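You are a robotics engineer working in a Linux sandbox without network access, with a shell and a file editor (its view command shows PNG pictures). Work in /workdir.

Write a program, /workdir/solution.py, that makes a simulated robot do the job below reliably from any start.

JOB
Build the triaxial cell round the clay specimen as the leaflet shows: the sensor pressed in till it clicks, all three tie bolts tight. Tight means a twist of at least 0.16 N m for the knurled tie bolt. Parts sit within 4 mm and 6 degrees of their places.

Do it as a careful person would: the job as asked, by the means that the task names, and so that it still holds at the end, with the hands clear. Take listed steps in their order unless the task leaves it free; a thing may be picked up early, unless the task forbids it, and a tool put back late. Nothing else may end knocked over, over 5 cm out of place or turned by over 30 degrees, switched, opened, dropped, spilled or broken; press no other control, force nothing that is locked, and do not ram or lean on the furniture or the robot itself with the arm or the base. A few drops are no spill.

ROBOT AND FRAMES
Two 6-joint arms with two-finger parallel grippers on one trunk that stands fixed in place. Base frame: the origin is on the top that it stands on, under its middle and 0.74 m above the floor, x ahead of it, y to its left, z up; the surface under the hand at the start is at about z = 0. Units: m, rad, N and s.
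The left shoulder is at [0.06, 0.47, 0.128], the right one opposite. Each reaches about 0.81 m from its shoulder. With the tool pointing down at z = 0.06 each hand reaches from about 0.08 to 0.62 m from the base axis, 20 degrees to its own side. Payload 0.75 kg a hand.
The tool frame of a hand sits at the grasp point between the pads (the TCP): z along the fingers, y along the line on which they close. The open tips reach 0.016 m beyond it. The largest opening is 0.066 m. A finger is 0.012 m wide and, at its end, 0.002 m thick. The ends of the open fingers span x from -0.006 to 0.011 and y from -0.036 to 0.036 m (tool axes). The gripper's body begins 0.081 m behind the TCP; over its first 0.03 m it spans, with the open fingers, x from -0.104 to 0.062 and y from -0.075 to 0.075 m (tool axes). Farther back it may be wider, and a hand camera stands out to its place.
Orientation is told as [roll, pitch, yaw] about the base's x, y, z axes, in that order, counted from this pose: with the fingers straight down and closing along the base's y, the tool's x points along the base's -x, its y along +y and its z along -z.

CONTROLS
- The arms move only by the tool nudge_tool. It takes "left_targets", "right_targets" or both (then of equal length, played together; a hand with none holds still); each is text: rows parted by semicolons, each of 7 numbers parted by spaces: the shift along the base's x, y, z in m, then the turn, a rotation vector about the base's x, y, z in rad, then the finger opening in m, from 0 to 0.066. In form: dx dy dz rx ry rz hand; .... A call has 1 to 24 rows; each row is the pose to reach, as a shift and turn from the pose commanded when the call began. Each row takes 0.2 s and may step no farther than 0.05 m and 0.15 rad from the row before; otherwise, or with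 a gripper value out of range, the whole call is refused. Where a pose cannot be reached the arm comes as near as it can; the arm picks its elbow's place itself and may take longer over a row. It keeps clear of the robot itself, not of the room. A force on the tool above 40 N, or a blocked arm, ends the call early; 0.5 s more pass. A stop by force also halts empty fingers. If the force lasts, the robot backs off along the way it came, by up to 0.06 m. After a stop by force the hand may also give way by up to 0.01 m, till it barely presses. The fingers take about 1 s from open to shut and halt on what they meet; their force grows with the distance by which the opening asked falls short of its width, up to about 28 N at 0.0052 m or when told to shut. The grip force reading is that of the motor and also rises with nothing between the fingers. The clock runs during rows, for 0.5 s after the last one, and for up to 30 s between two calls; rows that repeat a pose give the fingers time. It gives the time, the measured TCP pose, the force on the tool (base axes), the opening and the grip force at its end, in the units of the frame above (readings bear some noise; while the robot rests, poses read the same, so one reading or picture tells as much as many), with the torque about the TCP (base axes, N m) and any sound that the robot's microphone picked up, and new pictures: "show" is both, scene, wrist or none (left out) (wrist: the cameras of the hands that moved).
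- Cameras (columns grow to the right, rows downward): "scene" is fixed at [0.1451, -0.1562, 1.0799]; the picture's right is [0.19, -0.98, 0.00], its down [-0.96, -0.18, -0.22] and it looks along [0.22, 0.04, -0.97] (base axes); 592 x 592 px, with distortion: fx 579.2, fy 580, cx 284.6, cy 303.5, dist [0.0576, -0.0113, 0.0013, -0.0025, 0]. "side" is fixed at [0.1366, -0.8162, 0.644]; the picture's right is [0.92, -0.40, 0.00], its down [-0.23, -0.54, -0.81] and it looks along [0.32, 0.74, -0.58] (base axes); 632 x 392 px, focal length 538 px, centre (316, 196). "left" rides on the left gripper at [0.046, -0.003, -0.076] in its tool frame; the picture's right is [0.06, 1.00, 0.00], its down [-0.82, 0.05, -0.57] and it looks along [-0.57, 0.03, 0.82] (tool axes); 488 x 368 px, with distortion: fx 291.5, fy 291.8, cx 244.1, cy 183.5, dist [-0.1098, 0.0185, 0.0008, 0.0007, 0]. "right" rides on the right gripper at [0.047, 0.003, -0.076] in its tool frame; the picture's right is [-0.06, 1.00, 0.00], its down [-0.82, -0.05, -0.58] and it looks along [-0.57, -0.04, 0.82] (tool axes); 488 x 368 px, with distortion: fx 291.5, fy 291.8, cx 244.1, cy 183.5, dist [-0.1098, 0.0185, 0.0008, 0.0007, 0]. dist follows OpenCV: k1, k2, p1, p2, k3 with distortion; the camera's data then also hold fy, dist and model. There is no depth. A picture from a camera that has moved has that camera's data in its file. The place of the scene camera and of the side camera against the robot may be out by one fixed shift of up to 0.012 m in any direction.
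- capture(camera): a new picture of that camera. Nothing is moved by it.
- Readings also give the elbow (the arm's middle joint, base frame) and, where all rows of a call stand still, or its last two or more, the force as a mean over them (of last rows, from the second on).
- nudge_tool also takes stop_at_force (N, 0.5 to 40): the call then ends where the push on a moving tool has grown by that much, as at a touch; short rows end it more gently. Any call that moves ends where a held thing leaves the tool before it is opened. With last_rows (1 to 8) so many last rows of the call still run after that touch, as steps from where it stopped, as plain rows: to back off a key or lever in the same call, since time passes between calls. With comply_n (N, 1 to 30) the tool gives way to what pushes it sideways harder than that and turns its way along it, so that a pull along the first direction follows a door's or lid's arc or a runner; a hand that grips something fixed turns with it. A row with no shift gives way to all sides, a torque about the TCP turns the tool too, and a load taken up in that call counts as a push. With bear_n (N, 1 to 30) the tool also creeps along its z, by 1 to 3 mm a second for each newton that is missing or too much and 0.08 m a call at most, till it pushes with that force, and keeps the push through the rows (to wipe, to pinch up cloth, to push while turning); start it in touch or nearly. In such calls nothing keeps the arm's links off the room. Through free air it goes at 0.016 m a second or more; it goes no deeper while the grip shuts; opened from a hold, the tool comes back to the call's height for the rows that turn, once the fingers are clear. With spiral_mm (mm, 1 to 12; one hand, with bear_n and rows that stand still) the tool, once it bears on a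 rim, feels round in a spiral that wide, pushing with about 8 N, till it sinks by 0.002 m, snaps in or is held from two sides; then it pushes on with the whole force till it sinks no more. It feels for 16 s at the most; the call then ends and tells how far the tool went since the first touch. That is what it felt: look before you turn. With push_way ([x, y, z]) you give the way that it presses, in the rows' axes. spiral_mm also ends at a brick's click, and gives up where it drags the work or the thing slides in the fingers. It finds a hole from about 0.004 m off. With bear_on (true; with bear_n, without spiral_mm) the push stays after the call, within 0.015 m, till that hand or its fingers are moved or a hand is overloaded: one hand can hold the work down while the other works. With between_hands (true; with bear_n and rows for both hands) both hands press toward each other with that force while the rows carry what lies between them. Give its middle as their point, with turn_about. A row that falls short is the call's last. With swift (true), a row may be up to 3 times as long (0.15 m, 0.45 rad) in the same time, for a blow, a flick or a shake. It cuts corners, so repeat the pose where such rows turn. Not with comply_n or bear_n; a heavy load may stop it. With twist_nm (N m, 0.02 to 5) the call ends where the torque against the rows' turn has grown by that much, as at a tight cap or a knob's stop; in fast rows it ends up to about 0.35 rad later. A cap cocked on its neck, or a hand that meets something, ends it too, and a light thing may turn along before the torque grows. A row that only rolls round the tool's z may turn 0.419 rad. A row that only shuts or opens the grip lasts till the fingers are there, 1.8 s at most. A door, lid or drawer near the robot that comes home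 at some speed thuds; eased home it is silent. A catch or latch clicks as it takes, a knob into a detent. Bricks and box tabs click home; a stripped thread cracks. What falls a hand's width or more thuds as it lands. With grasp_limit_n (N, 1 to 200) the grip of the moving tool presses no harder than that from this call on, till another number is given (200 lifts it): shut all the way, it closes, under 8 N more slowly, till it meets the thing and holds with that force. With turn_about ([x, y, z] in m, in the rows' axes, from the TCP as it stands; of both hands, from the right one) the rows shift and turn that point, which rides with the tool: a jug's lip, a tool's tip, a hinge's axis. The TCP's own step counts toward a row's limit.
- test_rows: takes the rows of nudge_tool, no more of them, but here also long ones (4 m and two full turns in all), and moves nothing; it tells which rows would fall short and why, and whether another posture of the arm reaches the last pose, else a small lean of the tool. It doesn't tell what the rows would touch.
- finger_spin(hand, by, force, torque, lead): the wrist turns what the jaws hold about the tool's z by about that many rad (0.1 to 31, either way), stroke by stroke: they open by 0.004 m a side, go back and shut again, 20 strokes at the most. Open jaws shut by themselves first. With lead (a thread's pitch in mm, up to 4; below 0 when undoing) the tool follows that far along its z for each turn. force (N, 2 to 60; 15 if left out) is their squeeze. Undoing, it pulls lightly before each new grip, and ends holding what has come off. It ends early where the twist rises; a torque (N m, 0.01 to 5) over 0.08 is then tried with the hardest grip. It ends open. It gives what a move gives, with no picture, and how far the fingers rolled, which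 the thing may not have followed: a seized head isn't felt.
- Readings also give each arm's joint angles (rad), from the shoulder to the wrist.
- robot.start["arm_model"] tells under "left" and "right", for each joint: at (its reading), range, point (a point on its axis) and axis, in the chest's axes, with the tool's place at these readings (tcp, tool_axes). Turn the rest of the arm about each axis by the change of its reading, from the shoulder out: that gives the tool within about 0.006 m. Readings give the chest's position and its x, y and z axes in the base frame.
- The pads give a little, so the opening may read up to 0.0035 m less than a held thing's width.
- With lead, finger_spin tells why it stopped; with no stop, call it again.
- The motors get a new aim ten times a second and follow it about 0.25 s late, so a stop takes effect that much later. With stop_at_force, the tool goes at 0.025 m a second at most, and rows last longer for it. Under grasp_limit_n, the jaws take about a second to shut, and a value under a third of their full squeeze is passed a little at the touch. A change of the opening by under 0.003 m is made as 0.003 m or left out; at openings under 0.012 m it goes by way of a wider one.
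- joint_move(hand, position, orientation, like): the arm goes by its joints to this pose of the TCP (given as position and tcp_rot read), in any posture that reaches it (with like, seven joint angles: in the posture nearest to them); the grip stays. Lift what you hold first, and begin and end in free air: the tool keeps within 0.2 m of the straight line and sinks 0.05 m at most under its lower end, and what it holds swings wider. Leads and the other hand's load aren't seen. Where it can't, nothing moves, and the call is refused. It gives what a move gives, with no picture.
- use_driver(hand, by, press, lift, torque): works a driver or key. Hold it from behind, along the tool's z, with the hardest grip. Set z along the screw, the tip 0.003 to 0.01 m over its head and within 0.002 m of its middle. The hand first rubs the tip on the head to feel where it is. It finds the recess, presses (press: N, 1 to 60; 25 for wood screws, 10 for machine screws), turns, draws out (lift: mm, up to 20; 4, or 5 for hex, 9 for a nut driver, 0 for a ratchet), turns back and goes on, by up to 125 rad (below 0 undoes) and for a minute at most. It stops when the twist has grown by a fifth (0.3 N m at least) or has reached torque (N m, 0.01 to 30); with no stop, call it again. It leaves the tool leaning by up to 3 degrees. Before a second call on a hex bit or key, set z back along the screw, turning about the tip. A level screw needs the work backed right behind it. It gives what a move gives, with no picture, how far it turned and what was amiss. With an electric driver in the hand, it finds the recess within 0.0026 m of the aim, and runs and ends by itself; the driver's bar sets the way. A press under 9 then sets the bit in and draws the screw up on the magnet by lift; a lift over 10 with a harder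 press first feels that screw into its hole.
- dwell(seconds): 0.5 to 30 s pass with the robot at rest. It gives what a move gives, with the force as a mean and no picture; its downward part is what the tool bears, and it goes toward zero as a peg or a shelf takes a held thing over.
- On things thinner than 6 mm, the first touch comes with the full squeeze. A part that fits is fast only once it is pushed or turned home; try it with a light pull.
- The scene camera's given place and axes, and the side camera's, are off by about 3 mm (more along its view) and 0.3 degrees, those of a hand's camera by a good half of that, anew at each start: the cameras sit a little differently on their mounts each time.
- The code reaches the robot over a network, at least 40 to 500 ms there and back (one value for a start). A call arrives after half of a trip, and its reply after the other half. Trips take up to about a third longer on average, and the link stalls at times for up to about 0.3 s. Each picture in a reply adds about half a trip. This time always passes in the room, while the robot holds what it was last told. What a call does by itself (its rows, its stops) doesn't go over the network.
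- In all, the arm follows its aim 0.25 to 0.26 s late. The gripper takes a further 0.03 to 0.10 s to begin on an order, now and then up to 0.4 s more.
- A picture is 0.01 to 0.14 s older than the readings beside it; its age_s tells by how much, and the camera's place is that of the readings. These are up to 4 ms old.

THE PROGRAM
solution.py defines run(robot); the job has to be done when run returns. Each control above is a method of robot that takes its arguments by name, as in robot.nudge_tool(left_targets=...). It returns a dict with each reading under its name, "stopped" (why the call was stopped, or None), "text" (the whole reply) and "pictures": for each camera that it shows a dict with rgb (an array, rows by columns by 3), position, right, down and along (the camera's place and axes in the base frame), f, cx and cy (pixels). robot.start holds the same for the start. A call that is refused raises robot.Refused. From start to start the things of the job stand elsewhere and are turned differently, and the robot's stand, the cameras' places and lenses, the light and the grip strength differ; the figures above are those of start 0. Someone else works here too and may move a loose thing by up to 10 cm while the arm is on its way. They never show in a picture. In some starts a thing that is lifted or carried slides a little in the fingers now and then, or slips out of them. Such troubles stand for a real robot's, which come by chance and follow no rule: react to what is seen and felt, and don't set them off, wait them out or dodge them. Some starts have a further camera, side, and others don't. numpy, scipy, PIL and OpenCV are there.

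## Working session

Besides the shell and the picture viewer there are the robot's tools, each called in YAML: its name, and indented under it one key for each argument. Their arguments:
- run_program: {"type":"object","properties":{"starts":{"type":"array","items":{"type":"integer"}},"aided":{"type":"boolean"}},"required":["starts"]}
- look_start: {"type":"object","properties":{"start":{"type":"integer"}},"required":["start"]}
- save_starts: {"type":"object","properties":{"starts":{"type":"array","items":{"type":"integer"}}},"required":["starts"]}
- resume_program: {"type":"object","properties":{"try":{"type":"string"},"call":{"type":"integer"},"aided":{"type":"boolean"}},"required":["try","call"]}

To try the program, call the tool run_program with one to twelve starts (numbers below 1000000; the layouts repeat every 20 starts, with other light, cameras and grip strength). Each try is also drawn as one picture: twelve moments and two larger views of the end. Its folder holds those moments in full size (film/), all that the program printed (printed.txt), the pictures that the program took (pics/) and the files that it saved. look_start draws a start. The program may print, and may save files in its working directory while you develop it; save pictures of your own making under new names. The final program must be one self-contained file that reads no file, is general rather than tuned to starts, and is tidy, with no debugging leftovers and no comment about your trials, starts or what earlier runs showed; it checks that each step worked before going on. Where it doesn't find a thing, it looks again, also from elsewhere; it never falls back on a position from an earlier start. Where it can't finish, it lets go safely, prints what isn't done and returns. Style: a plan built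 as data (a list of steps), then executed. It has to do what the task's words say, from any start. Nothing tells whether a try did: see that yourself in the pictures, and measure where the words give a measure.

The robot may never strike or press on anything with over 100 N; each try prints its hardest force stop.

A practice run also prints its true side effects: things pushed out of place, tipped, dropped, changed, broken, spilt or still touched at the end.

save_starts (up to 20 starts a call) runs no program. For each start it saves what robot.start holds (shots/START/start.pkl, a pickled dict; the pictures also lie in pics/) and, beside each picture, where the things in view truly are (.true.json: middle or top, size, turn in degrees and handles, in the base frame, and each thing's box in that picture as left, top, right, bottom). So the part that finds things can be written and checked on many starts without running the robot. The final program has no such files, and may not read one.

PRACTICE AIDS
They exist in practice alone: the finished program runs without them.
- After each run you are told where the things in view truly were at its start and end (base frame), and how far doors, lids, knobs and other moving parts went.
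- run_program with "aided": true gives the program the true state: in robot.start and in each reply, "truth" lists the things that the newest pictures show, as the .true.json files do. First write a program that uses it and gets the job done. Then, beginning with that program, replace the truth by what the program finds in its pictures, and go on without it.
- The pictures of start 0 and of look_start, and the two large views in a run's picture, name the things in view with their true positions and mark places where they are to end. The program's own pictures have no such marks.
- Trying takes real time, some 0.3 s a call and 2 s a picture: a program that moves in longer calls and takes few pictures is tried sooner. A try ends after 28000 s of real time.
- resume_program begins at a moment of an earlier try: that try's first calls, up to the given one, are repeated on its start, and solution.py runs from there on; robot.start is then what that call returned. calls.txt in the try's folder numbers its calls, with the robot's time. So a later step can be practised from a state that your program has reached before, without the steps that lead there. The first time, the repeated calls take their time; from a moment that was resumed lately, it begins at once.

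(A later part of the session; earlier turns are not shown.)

```bash
cd /workdir && ls && wc -l src/* && cat src/a_geometry.py src/b_shapes.py
```

```text
arm.pkl
ba.pkl
ba.py
build.py
core.py
dv.py
fit_fric.py
fit_q.py
kin.py
mont.py
old
pics
runs
shots
solution.py
src
start0
sub.py
t.py
t_fric.py
t_hand.py
t_x.py
truth.py
v
vis0.py
  161 src/a_geometry.py
  186 src/b_shapes.py
  229 src/c_view.py
  117 src/d_world.py
  157 src/e_eyes.py
  119 src/g_arms.py
  969 total
"""Builds the triaxial cell round the clay specimen, in the order of the leaflet.

One Kalman filter holds the pose of every part and the errors of the arms and cameras. It is fed
by fitting the outlines of the parts to the edges in the pictures. Each part is looked at before
it is taken, in the hand, over its seat and after it is let go; the free hand lends its camera.
"""
import itertools
from collections import namedtuple
from functools import cached_property

import cv2
import numpy as np
from numpy.linalg import inv, norm
from scipy.sparse.csgraph import dijkstra
from scipy.spatial.distance import cdist
from scipy.spatial.transform import Rotation

MM = 0.001
X, Y, Z = np.eye(3)


class Trouble(Exception):
    """A step did not go as planned."""


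# ---------------------------------------------------------------- frames

def skew(v):
    return np.array([[0, -v[2], v[1]], [v[2], 0, -v[0]], [-v[1], v[0], 0]])


def turn(axis, angle):
    """The rotation about an axis, for one angle or many."""
    angle = np.asarray(angle)[..., None, None]
    return np.eye(3) + np.sin(angle) * skew(axis) + (1 - np.cos(angle)) * (skew(axis) @ skew(axis))


def rigid(rotation=np.eye(3), position=np.zeros(3)):
    frame = np.zeros(np.broadcast_shapes(np.shape(rotation)[:-2], np.shape(position)[:-1]) + (4, 4))
    frame[..., :3, :3], frame[..., :3, 3], frame[..., 3, 3] = rotation, position, 1
    return frame


def shift(offset):
    return rigid(position=offset)


def carry(frame, points):
    return points @ frame[..., :3, :3].swapaxes(-1, -2) + frame[..., None, :3, 3]


def exp6(step):
    return rigid(Rotation.from_rotvec(step[3:]).as_matrix(), step[:3])


def log6(frame):
    return np.r_[frame[:3, 3], Rotation.from_matrix(frame[:3, :3]).as_rotvec()]


def adjoint(frame):
    """Takes a small motion in the frame's own axes to one about the outer origin."""
    rotation = frame[:3, :3]
    return np.block([[rotation, skew(frame[:3, 3]) @ rotation], [np.zeros((3, 3)), rotation]])


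def spread(millimetres, milliradians):
    """The six standard deviations of a pose."""
    return np.r_[np.broadcast_to(millimetres, 3), np.broadcast_to(milliradians, 3)] / 1000


def wrap(angle, period=2 * np.pi):
    return (angle + period / 2) % period - period / 2


def bearing(vector):
    return np.arctan2(vector[..., 1], vector[..., 0])


def level(angle):
    """The level unit vector with this bearing."""
    return np.stack([np.cos(angle), np.sin(angle), np.zeros_like(angle)], -1)


def lean(frame):
    return np.arccos(np.clip(frame[2, 2], -1, 1))


# ---------------------------------------------------------------- the arms' build

HANDS = ('left', 'right')
OTHER = {'left': 'right', 'right': 'left'}
SHOULDER = {'left': np.array([0.06, 0.47, 0.128]), 'right': np.array([0.06, -0.47, 0.128])}
JOINT_SIGNS = {'left': np.array([-1, 1, 1, -1, 1, -1]), 'right': np.ones(6)}
UPPER_ARM, FOREARM, HAND_LENGTH = np.array([0.05955, 0, 0.3]), 0.3, 0.1997
STRETCHED = np.arctan2(UPPER_ARM[0], UPPER_ARM[2])
JOINT_LOW = np.array([-3.05, -1.815, STRETCHED + 0.2, -3.05, 0.15, -3.05])
JOINT_HIGH = np.array([3.05, 1.22, 3.1, 3.05, 2.199, 3.05])
FINGERS_DOWN = np.diag([-1.0, 1.0, -1.0])
WIDE_OPEN = 0.066


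def forward(angles):
    """The tool frame from the shoulder, and the motion that each joint gives it."""
    rotation, point, motions = np.eye(3), np.zeros(3), []
    links = (0 * Z, UPPER_ARM, FOREARM * Z, 0 * Z, 0 * Z, HAND_LENGTH * Z)
    for axis, angle, link in zip((Z, Y, Y, Z, Y, Z), angles, links):
        rotation = rotation @ turn(axis, angle)
        motions.append(np.r_[skew(point) @ rotation @ axis, rotation @ axis])
        point = point + rotation @ link
    return rigid(rotation, point), np.transpose(motions)


def inverse(tools):
    """The joint angles for tool frames given from the shoulder; too far ones come out stretched."""
    wrist = tools[..., :3, 3] - HAND_LENGTH * tools[..., :3, 2]
    upper = norm(UPPER_ARM)
    bend = np.arccos(np.clip(((wrist ** 2).sum(-1) - upper ** 2 - FOREARM ** 2) / (2 * upper * FOREARM), -1, 1))
    waist, elbow = bearing(wrist), bend + STRETCHED
    shoulder = (np.arctan2(norm(wrist[..., :2], axis=-1), wrist[..., 2]) - STRETCHED
                - np.arctan2(FOREARM * np.sin(bend), upper + FOREARM * np.cos(bend)))
    rest = (turn(Z, waist) @ turn(Y, shoulder + elbow)).swapaxes(-1, -2) @ tools[..., :3, :3]
    return np.stack([waist, shoulder, elbow, bearing(rest[..., 2]), np.arccos(np.clip(rest[..., 2, 2], -1, 1)),
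                     np.arctan2(rest[..., 2, 1], -rest[..., 2, 0])], -1)


def attitude(heading, tilt, roll=0.0):
    """The tool's axes when its camera faces the heading and its fingers are tilted that way."""
    return turn(Z, heading) @ turn(Y, -np.asarray(tilt)) @ turn(X, roll) @ FINGERS_DOWN


def to_polar(hand, tool):
    """Bearing, radius and height about the shoulder, then heading from that bearing, tilt and roll."""
    offset = tool[:3, 3] - SHOULDER[hand]
    heading, pitch, roll = Rotation.from_matrix(tool[:3, :3] @ FINGERS_DOWN).as_euler('ZYX')
    return np.array([bearing(offset), norm(offset[:2]), tool[2, 3], wrap(heading - bearing(offset)), -pitch, roll])


def from_polar(hand, polar):
    angle, radius, height, heading, tilt, roll = np.moveaxis(np.asarray(polar, float), -1, 0)
    position = SHOULDER[hand] * (X + Y) + radius[..., None] * level(angle) + height[..., None] * Z
    return rigid(attitude(angle + heading, tilt, roll), position)


def read_tool(reply, hand):
    rotation = Rotation.from_euler('xyz', reply[f'{hand}_tcp_rot']).as_matrix() @ FINGERS_DOWN
    return rigid(rotation, reply[f'{hand}_position'])


def read_camera(picture):
    axes = np.transpose([picture['right'], picture['down'], picture['along']])
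    return rigid(Rotation.from_matrix(axes).as_matrix(), picture['position'])


def read_angles(reply, hand, tools):
    """Joint angles finer than the joint readings, from those and from readings of the tool frame."""
    angles = np.array(reply[f'{hand}_joint angles'])[[0, 1, 3, 4, 5, 6]] * JOINT_SIGNS[hand]
    tool, motions = forward(angles)
    noise = spread(0.25, 0.8)
    rows = [np.eye(6) / 0.0007] + [adjoint(inv(tool)) @ motions / noise[:, None]] * len(tools)
    misses = [np.zeros(6)] + [log6(inv(shift(SHOULDER[hand]) @ tool) @ read) / noise for read in tools]
    return angles + np.linalg.lstsq(np.vstack(rows), np.concatenate(misses), rcond=None)[0]


# ---------------------------------------------------------------- the shapes of the parts (given in mm)

Drum = namedtuple('Drum', 'x y low high radius edges')      # edges: top rim, bottom rim, sides
Spot = namedtuple('Spot', 'point colour')
Grip = namedtuple('Grip', 'height width squeeze')
Shape = namedtuple('Shape', 'drums spots lines blocks grip symmetry clear', defaults=((), (), None, None, False))


def drum(low, high, radius, edges='', at=(0, 0)):
    return Drum(at[0] * MM, at[1] * MM, low * MM, high * MM, radius * MM, edges)


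def spots(colour, *points):
    return [Spot(np.array(point) * MM, colour) for point in points]


def ring(radius, height, count, phase=0.0):
    return radius * level(phase + np.arange(count) * 2 * np.pi / count) + height * Z


def lines(*corners):
    return [np.array(pair) * MM for pair in zip(corners, corners[1:])]


def block(low, high, frame=np.eye(4)):
    return frame @ shift(np.add(low, high) * MM / 2), np.subtract(high, low) * MM / 2


BOLT_CIRCLE, INSERT_TOP, PORT = 46, 34, np.array([0, -106, 36])
BOLT_TURNS = turn(Z, np.arange(3) * 2 * np.pi / 3)
INSERTS = BOLT_TURNS @ [0, BOLT_CIRCLE, INSERT_TOP]
PEDESTAL_TOP, GASKET_TOP, RACK_TOP = 42, 24, 8
RACK_SOCKETS = [(-80, 0), (0, 0), (80, 0), (-40, -84), (40, -84)]
LEAFLET_FACE = rigid(turn(X, np.radians(-30)), 3 * MM * Z)

BASE = Shape(
    drums=[drum(0, 24, 75, 't'), drum(24, 24, 30, 't'), drum(24, 29, 25.5), drum(29, PEDESTAL_TOP, 17.5, 't'),
           drum(24, 36, 11, 't', PORT), drum(36, 36, 6.5, 't', PORT)]
    + [part for at in INSERTS for part in (drum(24, 34, 9, 't', at), drum(34, 34, 4.6, 't', at))],
    lines=lines((-15, -80, 24), (-15, -128, 24), (15, -128, 24), (15, -80, 24)),
    blocks=[block((-15, -128, 0), (15, -70, 24)), block((-106, -16, 0), (106, 16, 30))],
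    spots=spots('steel', (0, 0, 42)) + spots('iron', *ring(63, 24, 6), (0, -86, 24))
    + spots('brass', PORT + 8.5 * X, PORT - 8.5 * X, *(INSERTS + 6.5 * X), *(INSERTS - 6.5 * X))
    + spots('-iron', *ring(92, 20, 4, np.pi / 4)),
    symmetry=1)
SENSOR = Shape(
    drums=[drum(-10, 22, 11.5, 'tbs'), drum(-18, -10, 11.5, 'b'), drum(-30, -18, 4.8, 'bs'), drum(22, 30, 5, 't')],
    spots=spots('yellow', (0, 0, 6), (0, 0, -3), (0, 0, 15)) + spots('steel', (0, 0, -20), (0, 0, -26))
    + spots('black', (0, 0, 28)),
    grip=Grip(6 * MM, 23 * MM, 200))
STONE = Shape(
    drums=[drum(0, 8, 17.5, 'tb')],
    spots=spots('stone', (0, 0, 8), *ring(12, 8, 5)) + spots('-stone', *ring(27, 4, 8)),
    grip=Grip(4 * MM, 35 * MM, 200))
CLAY = Shape(
    drums=[drum(0, 70, 17.5, 'tbs')],
    spots=spots('clay', (0, 0, 35), (0, 0, 8), *ring(12, 66, 4), *ring(12, 12, 4, np.pi / 4)),
    grip=Grip(48 * MM, 35 * MM, 5))
CAP = Shape(
    drums=[drum(0, 16, 17.5, 'tb'), drum(16, 16, 6, 't')],
    spots=spots('steel', (0, 0, 16)) + spots('black', *ring(12, 16, 6)) + spots('-black', *ring(32, 8, 6)),
    grip=Grip(8 * MM, 35 * MM, 200))
TUBE = Shape(
    drums=[drum(0, 132, 30, 'tbs'), drum(132, 132, 26, 't')],
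    spots=spots('glass', (0, 0, 66), *ring(24, 125, 6), *ring(24, 10, 6), *ring(24, 66, 6)),
    grip=Grip(108 * MM, 60 * MM, 200), clear=True)
HEAD = Shape(
    drums=[drum(6, 18, 57, 'tb'), drum(0, 6, 25.5), drum(18, 36, 14, 't'), drum(36, 36, 6.3, 't')],
    lines=[line @ rotation.T for rotation in BOLT_TURNS
           for line in lines((-3.5, 56, 18), (-3.5, 42.6, 18), (3.5, 42.6, 18), (3.5, 56, 18))],
    spots=spots('-red', (0, 0, 36)) + spots('red', *ring(48, 18, 6)) + spots('brass', *ring(10, 36, 3))
    + spots('-red', *ring(47, 18, 3, np.pi / 2), *ring(53, 18, 3, np.pi / 2)),
    grip=Grip(27 * MM, 28 * MM, 200), symmetry=3)
BOLT = Shape(
    drums=[drum(160, 174, 14, 'ts'), drum(150, 160, 7), drum(0, 150, 3, 'bs')],
    spots=spots('brass', (0, 0, 170), *ring(8, 170, 4)) + spots('steel', (0, 0, 120), (0, 0, 60)),
    grip=Grip(168 * MM, 28 * MM, 200))
RAM = Shape(
    drums=[drum(60, 75, 10, 'ts'), drum(0, 60, 5, 'bs')],
    spots=spots('steel', (0, 0, 72), *ring(6, 70, 4), (0, 0, 40), (0, 0, 20), (0, 0, 5)) + spots('-steel', *ring(17, 68, 5)),
    grip=Grip(68 * MM, 20 * MM, 200))
RACK = Shape(
    drums=[drum(RACK_TOP, 48, 9, 't', at) for at in RACK_SOCKETS],
    lines=lines((-110, -112, 8), (-110, 28, 8), (110, 28, 8), (110, -112, 8), (-110, -112, 8)),
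    blocks=[block((-110, -112, 0), (110, 28, RACK_TOP))],
    spots=spots('brass', (0, 0, 182), (-80, 0, 182), (80, 0, 182), (-87, 0, 182), (87, 0, 182), (0, 8, 182), (0, -8, 182))
    + spots('iron', *itertools.product((-100, 0, 100), (-102, -50), [8])),
    symmetry=1)
LEAFLET = Shape(
    drums=[],
    lines=[carry(LEAFLET_FACE, line) for line in lines((-210, 0, 0), (210, 0, 0), (210, 0, 297), (-210, 0, 297), (-210, 0, 0))],
    blocks=[block((-210, 0, 0), (210, 5, 300), LEAFLET_FACE), block((-210, 0, 0), (210, 193, 10))],
    spots=[Spot(carry(LEAFLET_FACE, np.array([x, 0, z]) * MM)[0], colour) for colour, x, z in (
        [('paper', x, z) for x in (0, -200, 200, -100, 100) for z in (8, 150, 290)]
        + [('-paper', x, z) for x in (-225, 225) for z in (30, 150, 270)] + [('-paper', x, -15) for x in (-150, 0, 150)])],
    symmetry=1)

SHAPES = {'base': BASE, 'rack': RACK, 'leaflet': LEAFLET, 'head': HEAD, 'clay': CLAY, 'sensor': SENSOR,
          'stone 1': STONE, 'stone 2': STONE, 'cap': CAP, 'tube': TUBE, 'ram': RAM,
          'bolt 1': BOLT, 'bolt 2': BOLT, 'bolt 3': BOLT}


def skin(shape):
    """Points all over the drums of a shape."""
    points = []
    for x, y, low, high, radius, _ in shape.drums:
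        for height in np.linspace(low, high, int((high - low) / 0.015) + 2):
            points.append(ring(radius, height, int(radius / 0.003) + 2) + [x, y, 0])
    return np.vstack(points)


# ---------------------------------------------------------------- the shape of the robot

FINGER_SECTIONS = np.array([(16, -6, 6.5, 0, 2), (-10, -14, 11, 3.5, 13), (-32, -22, 16, 6, 23),
                            (-48, -28, 27, 8, 27), (-72, -22, 22, 11, 30)])
HAND_BALLS = [[(x, y, -93, 18) for x in (-14, 14) for y in (-60, -30, 0, 30, 60)],
              [(50, 0, -81, 14), (32, 0, -92, 10)],
              [(-83, -12, -106, 25), (-83, 12, -106, 25), (-48, 0, -118, 18)],
              [(0, -15, -122, 30), (0, 15, -122, 30), (0, 0, -160, 36), (0, 0, -200, 42)]]
FIXTURES = Shape(drums=[drum(0, 50, 48), drum(50, 140, 32), drum(140, 600, 45, at=(-60, 0))]
                 + [part for at in SHOULDER.values()
                    for part in (drum(0, 20, 105, at=at / MM), drum(0, 180, 66, at=at / MM))], spots=[])


def finger(side, opening, heights):
    """Points round one finger at these places along the tool's axis."""
    x_low, x_high, y_in, y_out = (np.interp(heights, *FINGER_SECTIONS[::-1, [0, k]].T) for k in (1, 2, 3, 4))
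    corners = ((x_low, y_in), (x_high, y_in), (x_low, y_out), (x_high, y_out), ((x_low + x_high) / 2, y_out))
    return np.vstack([np.c_[x, side * (y + opening / MM / 2), heights] for x, y in corners]) * MM


def robot_links(hand, tools, opening, heights=(16, 8, -2, -12, -23, -35, -48, -66)):
    """For tool frames, the links of an arm as groups of balls: their centres and radii. The fingers come first."""
    links = []
    for side in (-1, 1):
        points = finger(side, opening, np.array(heights))
        links.append((carry(tools, points), np.zeros(len(points))))
    links += [(carry(tools, np.array(balls)[:, :3] * MM), np.array(balls)[:, 3] * MM) for balls in HAND_BALLS]
    angles = inverse(shift(-SHOULDER[hand]) @ tools)
    elbow = SHOULDER[hand] + turn(Z, angles[..., 0]) @ turn(Y, angles[..., 1]) @ UPPER_ARM
    wrist = tools[..., :3, 3] - HAND_LENGTH * tools[..., :3, 2]
    for end, shares, radii in ((wrist, np.linspace(0, 0.86, 7), [52, 45, 32, 30, 30, 34, 40]),
                               (SHOULDER[hand], np.linspace(0.15, 0.45, 3), [42, 32, 32])):
        links.append((elbow[..., None, :] + shares[:, None] * (end - elbow)[..., None, :], np.array(radii) * MM))
    return links


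class Solids:
    """Drums and blocks in the room, to measure distances to and to cast rays at."""

    def __init__(self, placed):
        frames, halves, self.round = [], [], []
        for shape, pose in placed:
            drums = [(shift([x, y, (low + high) / 2]), (radius, radius, (high - low) / 2))
                     for x, y, low, high, radius, _ in shape.drums if high > low]
            for frame, half in drums + list(shape.blocks):
                frames.append(pose @ frame)
                halves.append(half)
            self.round += [True] * len(drums) + [False] * len(shape.blocks)
        self.inward = inv(np.reshape(frames, (-1, 4, 4)))
        self.halves, self.round = np.reshape(halves, (-1, 3)), np.array(self.round, bool)

    def distance(self, points, far=0.12):
        """From each point to the nearest solid, up to the far limit."""
        flat = points.reshape(-1, 3)
        nearest = np.full(len(flat), far)
        for inward, half, is_round in zip(self.inward, self.halves, self.round):
            local = flat @ inward[:3, :3].T + inward[:3, 3]
            near = np.flatnonzero((np.abs(local[:, 0]) < half[0] + far) & (np.abs(local[:, 1]) < half[1] + far))
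            out = np.abs(local[near]) - half
            if is_round:
                out = np.c_[np.hypot(local[near, 0], local[near, 1]) - half[0], out[:, 2]]
            nearest[near] = np.minimum(nearest[near], norm(np.maximum(out, 0), axis=1) + np.minimum(out.max(1), 0))
        return nearest.reshape(points.shape[:-1])

    def hide(self, points, eye, grown):
        """Which points have a drum, grown by that much, between them and the eye."""
        inward, halves = self.inward[self.round], self.halves[self.round] + grown
        start = carry(inward, points)
        ray = carry(inward, eye) - start + 1e-9
        ends = (np.array([-1, 1])[:, None, None] * halves[:, 2:] - start[..., 2]) / ray[..., 2]
        first, last = np.maximum(ends.min(0), 0), np.minimum(ends.max(0), 1)
        closest = np.clip(-(start * ray)[..., :2].sum(-1) / (ray[..., :2] ** 2).sum(-1), first, last)
        return ((first < last) & (norm((start + closest[..., None] * ray)[..., :2], axis=-1) < halves[:, :1])).any(0)
```

```bash
cd /workdir && cat src/c_view.py src/d_world.py
```

```text
# ---------------------------------------------------------------- pictures

# Mean and spread of log(red / green), log(blue / green) and log(green), all against the table's.
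COLOURS = {
    'red': ((0.66, -0.03, -0.55), (0.18, 0.14, 0.40)),
    'clay': ((0.38, -0.32, -0.55), (0.10, 0.14, 0.40)),
    'brass': ((0.16, -0.50, -0.20), (0.09, 0.22, 0.45)),
    'yellow': ((0.13, -0.95, 0.05), (0.09, 0.30, 0.28)),
    'stone': ((0.02, -0.02, 0.32), (0.04, 0.06, 0.11)),
    'black': ((-0.01, 0.06, -1.00), (0.08, 0.10, 0.28)),
    'iron': ((-0.03, 0.09, -0.50), (0.05, 0.07, 0.22)),
    'steel': ((-0.025, 0.065, -0.20), (0.04, 0.04, 0.35)),
    'glass': ((-0.07, 0.07, -0.08), (0.05, 0.04, 0.14)),
    'paper': ((0.01, 0.0, 0.22), (0.04, 0.05, 0.13)),
}
TO_CONTRAST = np.array([[1 / 3, 1 / 3, 1 / 3], [1.22, -1.22, 0], [0.71, 0.71, -1.41]], np.float32)
DIRECTIONS = 8
Outline = namedtuple('Outline', 'points tangents outward')


def outline(shape, eye, focal):
    """Points on the edges of a shape as seen from the eye, about three pixels apart."""
    def count(length, at, least, most):
        return int(np.clip(length * focal / norm(eye - at) / 3, least, most))

    pieces = []
    for x, y, low, high, radius, edges in shape.drums:
        axis = np.array([x, y, 0])
        facing, distance = bearing(eye - axis), norm((eye - axis)[:2])
        for letter, height in (('t', high), ('b', low)):
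            if letter in edges:
                out = ring(1, 0, count(2 * np.pi * radius, axis + height * Z, 10, 90), facing + 0.05)
                pieces.append((axis + height * Z + radius * out, np.cross(Z, out), out))
        if 's' in edges and distance > 1.3 * radius:
            number = count((high - low) * distance / norm(eye - axis - high * Z), axis + high * Z, 2, 30)
            heights = low + (high - low) * (np.arange(number) + 0.7) / (number + 0.4)
            for side in (-1, 1):
                out = np.tile(level(facing + side * np.arccos(radius / distance)), (number, 1))
                pieces.append((axis + heights[:, None] * Z + radius * out, np.tile(Z, (number, 1)), out))
    for start, end in shape.lines:
        number = count(norm(end - start), start, 2, 25)
        points = start + (np.arange(number)[:, None] + 1) / (number + 1) * (end - start)
        pieces.append((points, np.tile((end - start) / norm(end - start), (number, 1)), 0 * points))
    return Outline(*map(np.vstack, zip(*pieces)))


class View:
    """One picture: its lens, its edges and colours, and where the robot is in the way."""

    def __init__(self, camera, picture):
        self.camera, self.rgb = camera, np.asarray(picture['rgb'], np.float32)
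        self.focal = np.array([picture['f'], picture.get('fy', picture['f'])])
        self.centre = np.array([picture['cx'], picture['cy']])
        self.distortion = picture.get('dist', np.zeros(5))
        self.contrast = cv2.GaussianBlur(self.rgb, (0, 0), 0.6) @ TO_CONTRAST.T
        self.size = np.array(self.rgb.shape[1::-1])
        self.open_depth = np.pad(np.full(self.size[::-1] - 6, 9, np.float32), 3)
        self.table = np.zeros(3)

    def project(self, points):
        """The pixels of points given in the camera's frame."""
        depth = np.maximum(points[..., 2], 1e-3)
        x, y = np.clip(points[..., 0] / depth, -2, 2), np.clip(points[..., 1] / depth, -2, 2)
        k1, k2, p1, p2, k3 = self.distortion
        square = x * x + y * y
        scale = 1 + square * (k1 + square * (k2 + square * k3))
        return np.stack([x * scale + 2 * p1 * x * y + p2 * (square + 2 * x * x),
                         y * scale + 2 * p2 * x * y + p1 * (square + 2 * y * y)], -1) * self.focal + self.centre

    def at(self, image, pixels):
        column, row = np.moveaxis(np.clip(pixels + 0.5, 0, self.size - 1).astype(int), -1, 0)
        return image[row, column]

    def block_out(self, centres, radii, margin):
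        """Marks what a group of balls, given in the camera's frame, hides."""
        points = (centres[:, None] + radii[:, None, None] * ring(1, 0, 8)).reshape(-1, 3)
        points = points[np.abs(points[:, :2]).max(1) < 2 * (points[:, 2] - 0.004)]
        if len(points) > 2:
            mask = np.zeros(self.open_depth.shape, np.uint8)
            hull = cv2.convexHull(self.project(points).round().astype(np.int32))
            cv2.polylines(cv2.fillConvexPoly(mask, hull, 1), [hull], True, 1, 2 * margin + 1)
            np.minimum(self.open_depth, points[:, 2].min() - radii.max(), out=self.open_depth, where=mask > 0)

    def shows(self, points):
        return (points[..., 2] > 0.03) & (points[..., 2] < self.at(self.open_depth, self.project(points)))

    @cached_property
    def colours(self):
        red, green, blue = np.moveaxis(np.log(cv2.GaussianBlur(self.rgb, (0, 0), 0.9) + 4), -1, 0)
        return np.stack([red - green, blue - green, green], -1)

    def likeness(self, colour, pixels):
        """From 0 to 1, how much these pixels have a colour, or with a minus sign before its name, have it not."""
        mean, sigma = COLOURS[colour.lstrip('-')]
        like = np.exp(-(((self.at(self.colours, pixels) - self.table - mean) / sigma) ** 2).sum(-1) / 4)
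        return 1 - like if colour[0] == '-' else like

    @cached_property
    def edge_maps(self):
        """How strongly each pixel lies on an edge that faces each of some directions."""
        across, down = cv2.Sobel(self.contrast, -1, 1, 0) / 8, cv2.Sobel(self.contrast, -1, 0, 1) / 8
        xx, xy, yy = (across * across).sum(-1), (across * down).sum(-1), (down * down).sum(-1)
        strengths = np.array([np.sqrt(np.abs(c * c * xx + 2 * c * s * xy + s * s * yy))
                              for c, s, _ in ring(1, 0, 2 * DIRECTIONS)[:DIRECTIONS].astype(np.float32)])
        strengths = np.clip(strengths - 0.75 * np.roll(strengths, DIRECTIONS // 2, 0) - 0.5, 0, 7) / 7
        return np.array([cv2.GaussianBlur(strength, (0, 0), 1.0) for strength in strengths])

    def best_shift(self, pixels, normals, reach):
        """The shift in the picture that lays an outline best on edges, and its score."""
        if len(pixels) > 150:
            keep = np.linspace(0, len(pixels) - 1, 150).astype(int)
            pixels, normals = pixels[keep], normals[keep]
        steps = np.arange(-reach, reach + 1, 1 + reach // 25)
        facing = np.round(bearing(normals) * DIRECTIONS / np.pi).astype(int) % DIRECTIONS
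        columns, rows = (np.clip(pixels[:, k, None] + steps + 0.5, 0, self.size[k] - 1).astype(int) for k in (0, 1))
        scores = self.edge_maps[facing[:, None, None], rows[:, :, None], columns[:, None, :]].mean(0)
        scores *= 1 - 0.1 * (steps[:, None] ** 2 + steps ** 2) / reach ** 2
        row, column = np.unravel_index(scores.argmax(), scores.shape)
        return scores.max(), steps[[column, row]]

    def nearest_edges(self, pixels, normals, reach):
        """Along each normal, the offset of the likeliest edge and its strength."""
        steps = np.arange(-reach - 1, reach + 1.1, 0.5)
        profile = 0
        for aside in (-1, 0, 1):
            grid = (pixels + aside * normals[:, ::-1] * [1, -1])[:, None] + steps[:, None] * normals[:, None]
            profile = profile + cv2.remap(self.contrast, grid.astype(np.float32), None, cv2.INTER_LINEAR,
                                          borderMode=cv2.BORDER_REPLICATE) / 3
        slope = norm(profile[:, 2:] - profile[:, :-2], axis=-1)
        before, here, after, steps = slope[:, :-2], slope[:, 1:-1], slope[:, 2:], steps[2:-2]
        merit = np.where((here > before) & (here >= after), np.sqrt(here) * np.exp(-(steps / reach) ** 2), 0)
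        best = np.arange(len(pixels)), merit.argmax(1)
        bend = np.minimum(before[best] - 2 * here[best] + after[best], -1e-6)
        offset = np.clip(0.25 * (before[best] - after[best]) / bend, -0.5, 0.5)
        return steps[best[1]] + offset, np.where(merit[best] > 0, here[best], 0)


# ---------------------------------------------------------------- fitting a shape to a picture

Fit = namedtuple('Fit', 'frame weight pull support colour count')
NUDGES = np.array([exp6(step) for step in np.eye(6) * 1e-5])
FAINTEST_EDGE = 2.5


class Fitter:
    """Lays a shape on a picture. Frames are the shape's in the camera's; the screens may hide parts of it."""

    def __init__(self, view, shape, screens):
        self.view, self.shape, self.screens = view, shape, screens
        self.itself = Solids([] if shape.clear else [(shape, np.eye(4))])

    def unscreened(self, frame, points):
        points = carry(frame, points)
        return self.view.shows(points) & ~self.screens.hide(points, np.zeros(3), 1.5 * MM)

    def visible(self, frame):
        eye = inv(frame)[:3, 3]
        edges = outline(self.shape, eye, self.view.focal[0])
        keep = self.unscreened(frame, edges.points) & ~self.itself.hide(edges.points, eye, -0.2 * MM)
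        return Outline(*(array[keep] for array in edges))

    def drawn(self, frame, edges):
        """Pixels and normals of an outline, and how its pixels move with each of the six numbers of the pose."""
        pixels = self.view.project(carry(frame, edges.points))
        along = self.view.project(carry(frame, edges.points + 1e-4 * edges.tangents)) - pixels
        normals = along[:, ::-1] * [1, -1] / (norm(along, axis=1, keepdims=True) + 1e-12)
        motion = (self.view.project(carry(frame @ NUDGES, edges.points)) - pixels) / 1e-5
        return pixels, normals, np.moveaxis(motion, 0, -1)

    def rough(self, frame, edges, cov):
        """Searches the poses that the covariance allows: shifts in the picture, and the two chief changes of form."""
        pixels, normals, motion = self.drawn(frame, edges)
        root = np.linalg.cholesky(cov)
        reach = int(np.clip(3 * norm(motion.mean(0) @ root, 2), 3, 70))
        form = np.einsum('ni,nij->nj', normals, motion - motion.mean(0)) @ root
        grids = []
        for mode in np.linalg.svd(form, full_matrices=False)[2][:2]:
            steps = min(int(np.percentile(np.abs(form @ mode), 92) + 0.3), 4)
            grids.append([2.3 * k / (steps + 0.3) * root @ mode for k in range(-steps, steps + 1)])
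        best = -1, pixels
        for first, second in itertools.product(*grids):
            tried = self.view.project(carry(frame @ exp6(first + second), edges.points))
            tried += pixels.mean(0) - tried.mean(0)
            score, offset = self.view.best_shift(tried, normals, reach)
            score *= 1 - 0.015 * norm(np.linalg.solve(root, first + second)) ** 2
            if score > best[0]:
                best = score, tried + offset
        return best[1]

    def fit(self, guess, cov):
        """The pose that the edges and the guess give, with what the edges alone tell of it; None if out of sight."""
        frame, edges = guess, self.visible(guess)
        if len(edges.points) < 14:
            return None
        prior, targets = inv(cov), self.rough(guess, edges, cov)
        for reach in (0, 0, 4, 3, 2, 2):
            if reach in (4, 3):
                edges = self.visible(frame)
                if len(edges.points) < 14:
                    return None
            pixels, normals, motion = self.drawn(frame, edges)
            swell = (self.view.project(carry(frame, edges.points + 1e-5 * edges.outward)) - pixels) / 1e-5
            slopes = np.einsum('ni,nij->nj', normals, np.dstack([motion, swell]))
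            if reach:
                offsets, strengths = self.view.nearest_edges(pixels, normals, reach)
                trust = np.clip((strengths - FAINTEST_EDGE) / 6, 0, 1)
            else:
                offsets, trust = ((targets - pixels) * normals).sum(1), np.full(len(pixels), 0.25)
            step = np.zeros(7)
            for _ in range(4):
                weights = trust / (1 + ((offsets - slopes @ step) / (0.3 * reach or 50)) ** 2)
                weights *= 4 * min(1, 30 / (weights.sum() + 1e-9))
                told = slopes.T @ (slopes * weights[:, None]) + np.diag([0] * 6 + [(0.25 * MM) ** -2])
                pull = slopes.T @ (weights * offsets)
                step = np.linalg.solve(told + np.pad(prior, (0, 1)), pull - np.r_[prior @ log6(inv(guess) @ frame), 0])
            frame = frame @ exp6(step[:6])
        weight = told[:6, :6] - np.outer(told[6, :6], told[6, :6]) / told[6, 6]
        on_edge = (np.abs(offsets - slopes @ step) < 0.9) & (strengths > FAINTEST_EDGE + 1)
        return Fit(frame, weight, (pull - told @ step)[:6], on_edge.mean(), self.colour(frame), len(pixels))

    def colour(self, frame):
        """How well the spots of the shape that are in sight have their colours."""
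        own = [spot for spot in self.shape.spots if spot.colour[0] != '-']
        seen = self.unscreened(frame, np.reshape([spot.point for spot in own], (-1, 3)))
        likes = [self.view.likeness(spot.colour, self.view.project(carry(frame, spot.point)[0]))
                 for spot in itertools.compress(own, seen)]
        return np.mean(likes) if likes else 0.5


# ---------------------------------------------------------------- the filter

SLACK = spread(0.6, 2.0)


class World:
    """What is known of the parts and of the robot's errors: named blocks of six numbers, filtered."""

    def __init__(self, start):
        self.value, self.block, self.cov = {}, {}, np.zeros((0, 0))
        self.shape, self.holder = {}, {}
        self.angles, self.opening, self.lens_as_read = {}, {}, {}
        for hand in HANDS:
            tool = read_tool(start, hand)
            self.lens_as_read[hand] = inv(tool) @ read_camera(start['pictures'][hand])
            self.angles[hand] = read_angles(start, hand, [tool])
            self.opening[hand] = start[f'{hand}_opening']
            self.put((hand, 'mount'), shift(SHOULDER[hand]), spread(6, 6))
            self.put((hand, 'joints'), np.zeros(6), np.array([12, 10, 10, 40, 30, 45]) / 1000)
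            self.put((hand, 'slack'), np.eye(4), SLACK)
            self.put((hand, 'lens'), self.lens_as_read[hand], spread(1.5, 4))
        self.put('scene', read_camera(start['pictures']['scene']), spread(7, 5))

    def put(self, name, value, sigma):
        """Starts a block afresh."""
        if name not in self.block:
            self.block[name] = slice(len(self.cov), len(self.cov) + 6)
            self.cov = np.pad(self.cov, (0, 6))
        self.value[name] = value
        self.cov[self.block[name]] = self.cov[:, self.block[name]] = 0
        self.loosen(name, sigma)

    def loosen(self, name, sigma):
        self.cov[self.block[name], self.block[name]] += np.diag(sigma ** 2)

    def add(self, name, shape, pose, sigma):
        self.shape[name], self.holder[name] = shape, None
        self.put(name, pose, sigma)

    def forget(self, name):
        self.shape.pop(name, None)
        self.holder.pop(name, None)

    def note_angles(self, hand, angles):
        """Takes in a reading; the farther the arm has gone, the more of its slack is new."""
        kept = np.exp(-norm(angles - self.angles[hand]) / 0.4) * 0.93
        name = hand, 'slack'
        self.value[name] = exp6(kept * log6(self.value[name]))
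        self.cov[self.block[name]] *= kept
        self.cov[:, self.block[name]] *= kept
        self.loosen(name, SLACK * np.sqrt(1 - kept ** 2))
        self.angles[hand] = angles

    def chain(self, name, parent=None):
        """The frame of a block on top of its parent, and its motion for each number of the state."""
        frame, slope = parent or (np.eye(4), np.zeros((6, len(self.cov))))
        frame, slope = frame @ self.value[name], slope.copy()
        slope[:, self.block[name]] += adjoint(frame)
        return frame, slope

    def chain_tool(self, hand):
        mount, slope = self.chain((hand, 'mount'))
        tool, motions = forward(self.angles[hand] + self.value[hand, 'joints'])
        slope[:, self.block[hand, 'joints']] = adjoint(mount) @ motions
        return self.chain((hand, 'slack'), (mount @ tool, slope))

    def chain_camera(self, camera):
        return self.chain((camera, 'lens'), self.chain_tool(camera)) if camera in HANDS else self.chain(camera)

    def chain_part(self, name):
        return self.chain(name, self.holder[name] and self.chain_tool(self.holder[name]))

    def tool(self, hand):
        return self.chain_tool(hand)[0]

    def camera(self, camera):
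        return self.chain_camera(camera)[0]

    def pose(self, name):
        return self.chain_part(name)[0]

    def held(self, hand):
        return next((name for name, holder in self.holder.items() if holder == hand), None)

    def angles_for(self, hand, tools):
        """The joint readings at which the tool truly has these frames."""
        nominal = inv(self.value[hand, 'mount']) @ tools @ inv(self.value[hand, 'slack'])
        return inverse(nominal) - self.value[hand, 'joints']

    def seen_from(self, camera, name):
        """A part's frame in a camera's, and its motion in its own axes for each number of the state."""
        (eye, eye_slope), (pose, slope) = self.chain_camera(camera), self.chain_part(name)
        return inv(eye) @ pose, adjoint(inv(pose)) @ (slope - eye_slope)

    def hand_over(self, name, hand):
        """From now on the part rides with this hand, or with none."""
        pose, slope = self.chain_part(name)
        parent, parent_slope = self.chain_tool(hand) if hand else (np.eye(4), 0)
        change = np.eye(len(self.cov))
        change[self.block[name]] = adjoint(inv(pose)) @ (slope - parent_slope)
        self.cov = change @ self.cov @ change.T
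        self.value[name], self.holder[name] = inv(parent) @ pose, hand

    def update(self, miss_and_slope, weight, pull=0):
        """An iterated Kalman update. The function gives what the state misses a measurement by, and its slope."""
        before, step = dict(self.value), np.zeros(len(self.cov))
        for _ in range(2):
            miss, slope = miss_and_slope()
            gain = self.cov @ slope.T @ inv(weight @ slope @ self.cov @ slope.T + np.eye(len(miss)))
            step = gain @ (weight @ (miss + slope @ step) + pull)
            for name, value in before.items():
                part = step[self.block[name]]
                self.value[name] = value + part if value.ndim == 1 else value @ exp6(part)
        self.cov -= gain @ weight @ slope @ self.cov
        self.cov = (self.cov + self.cov.T) / 2
```

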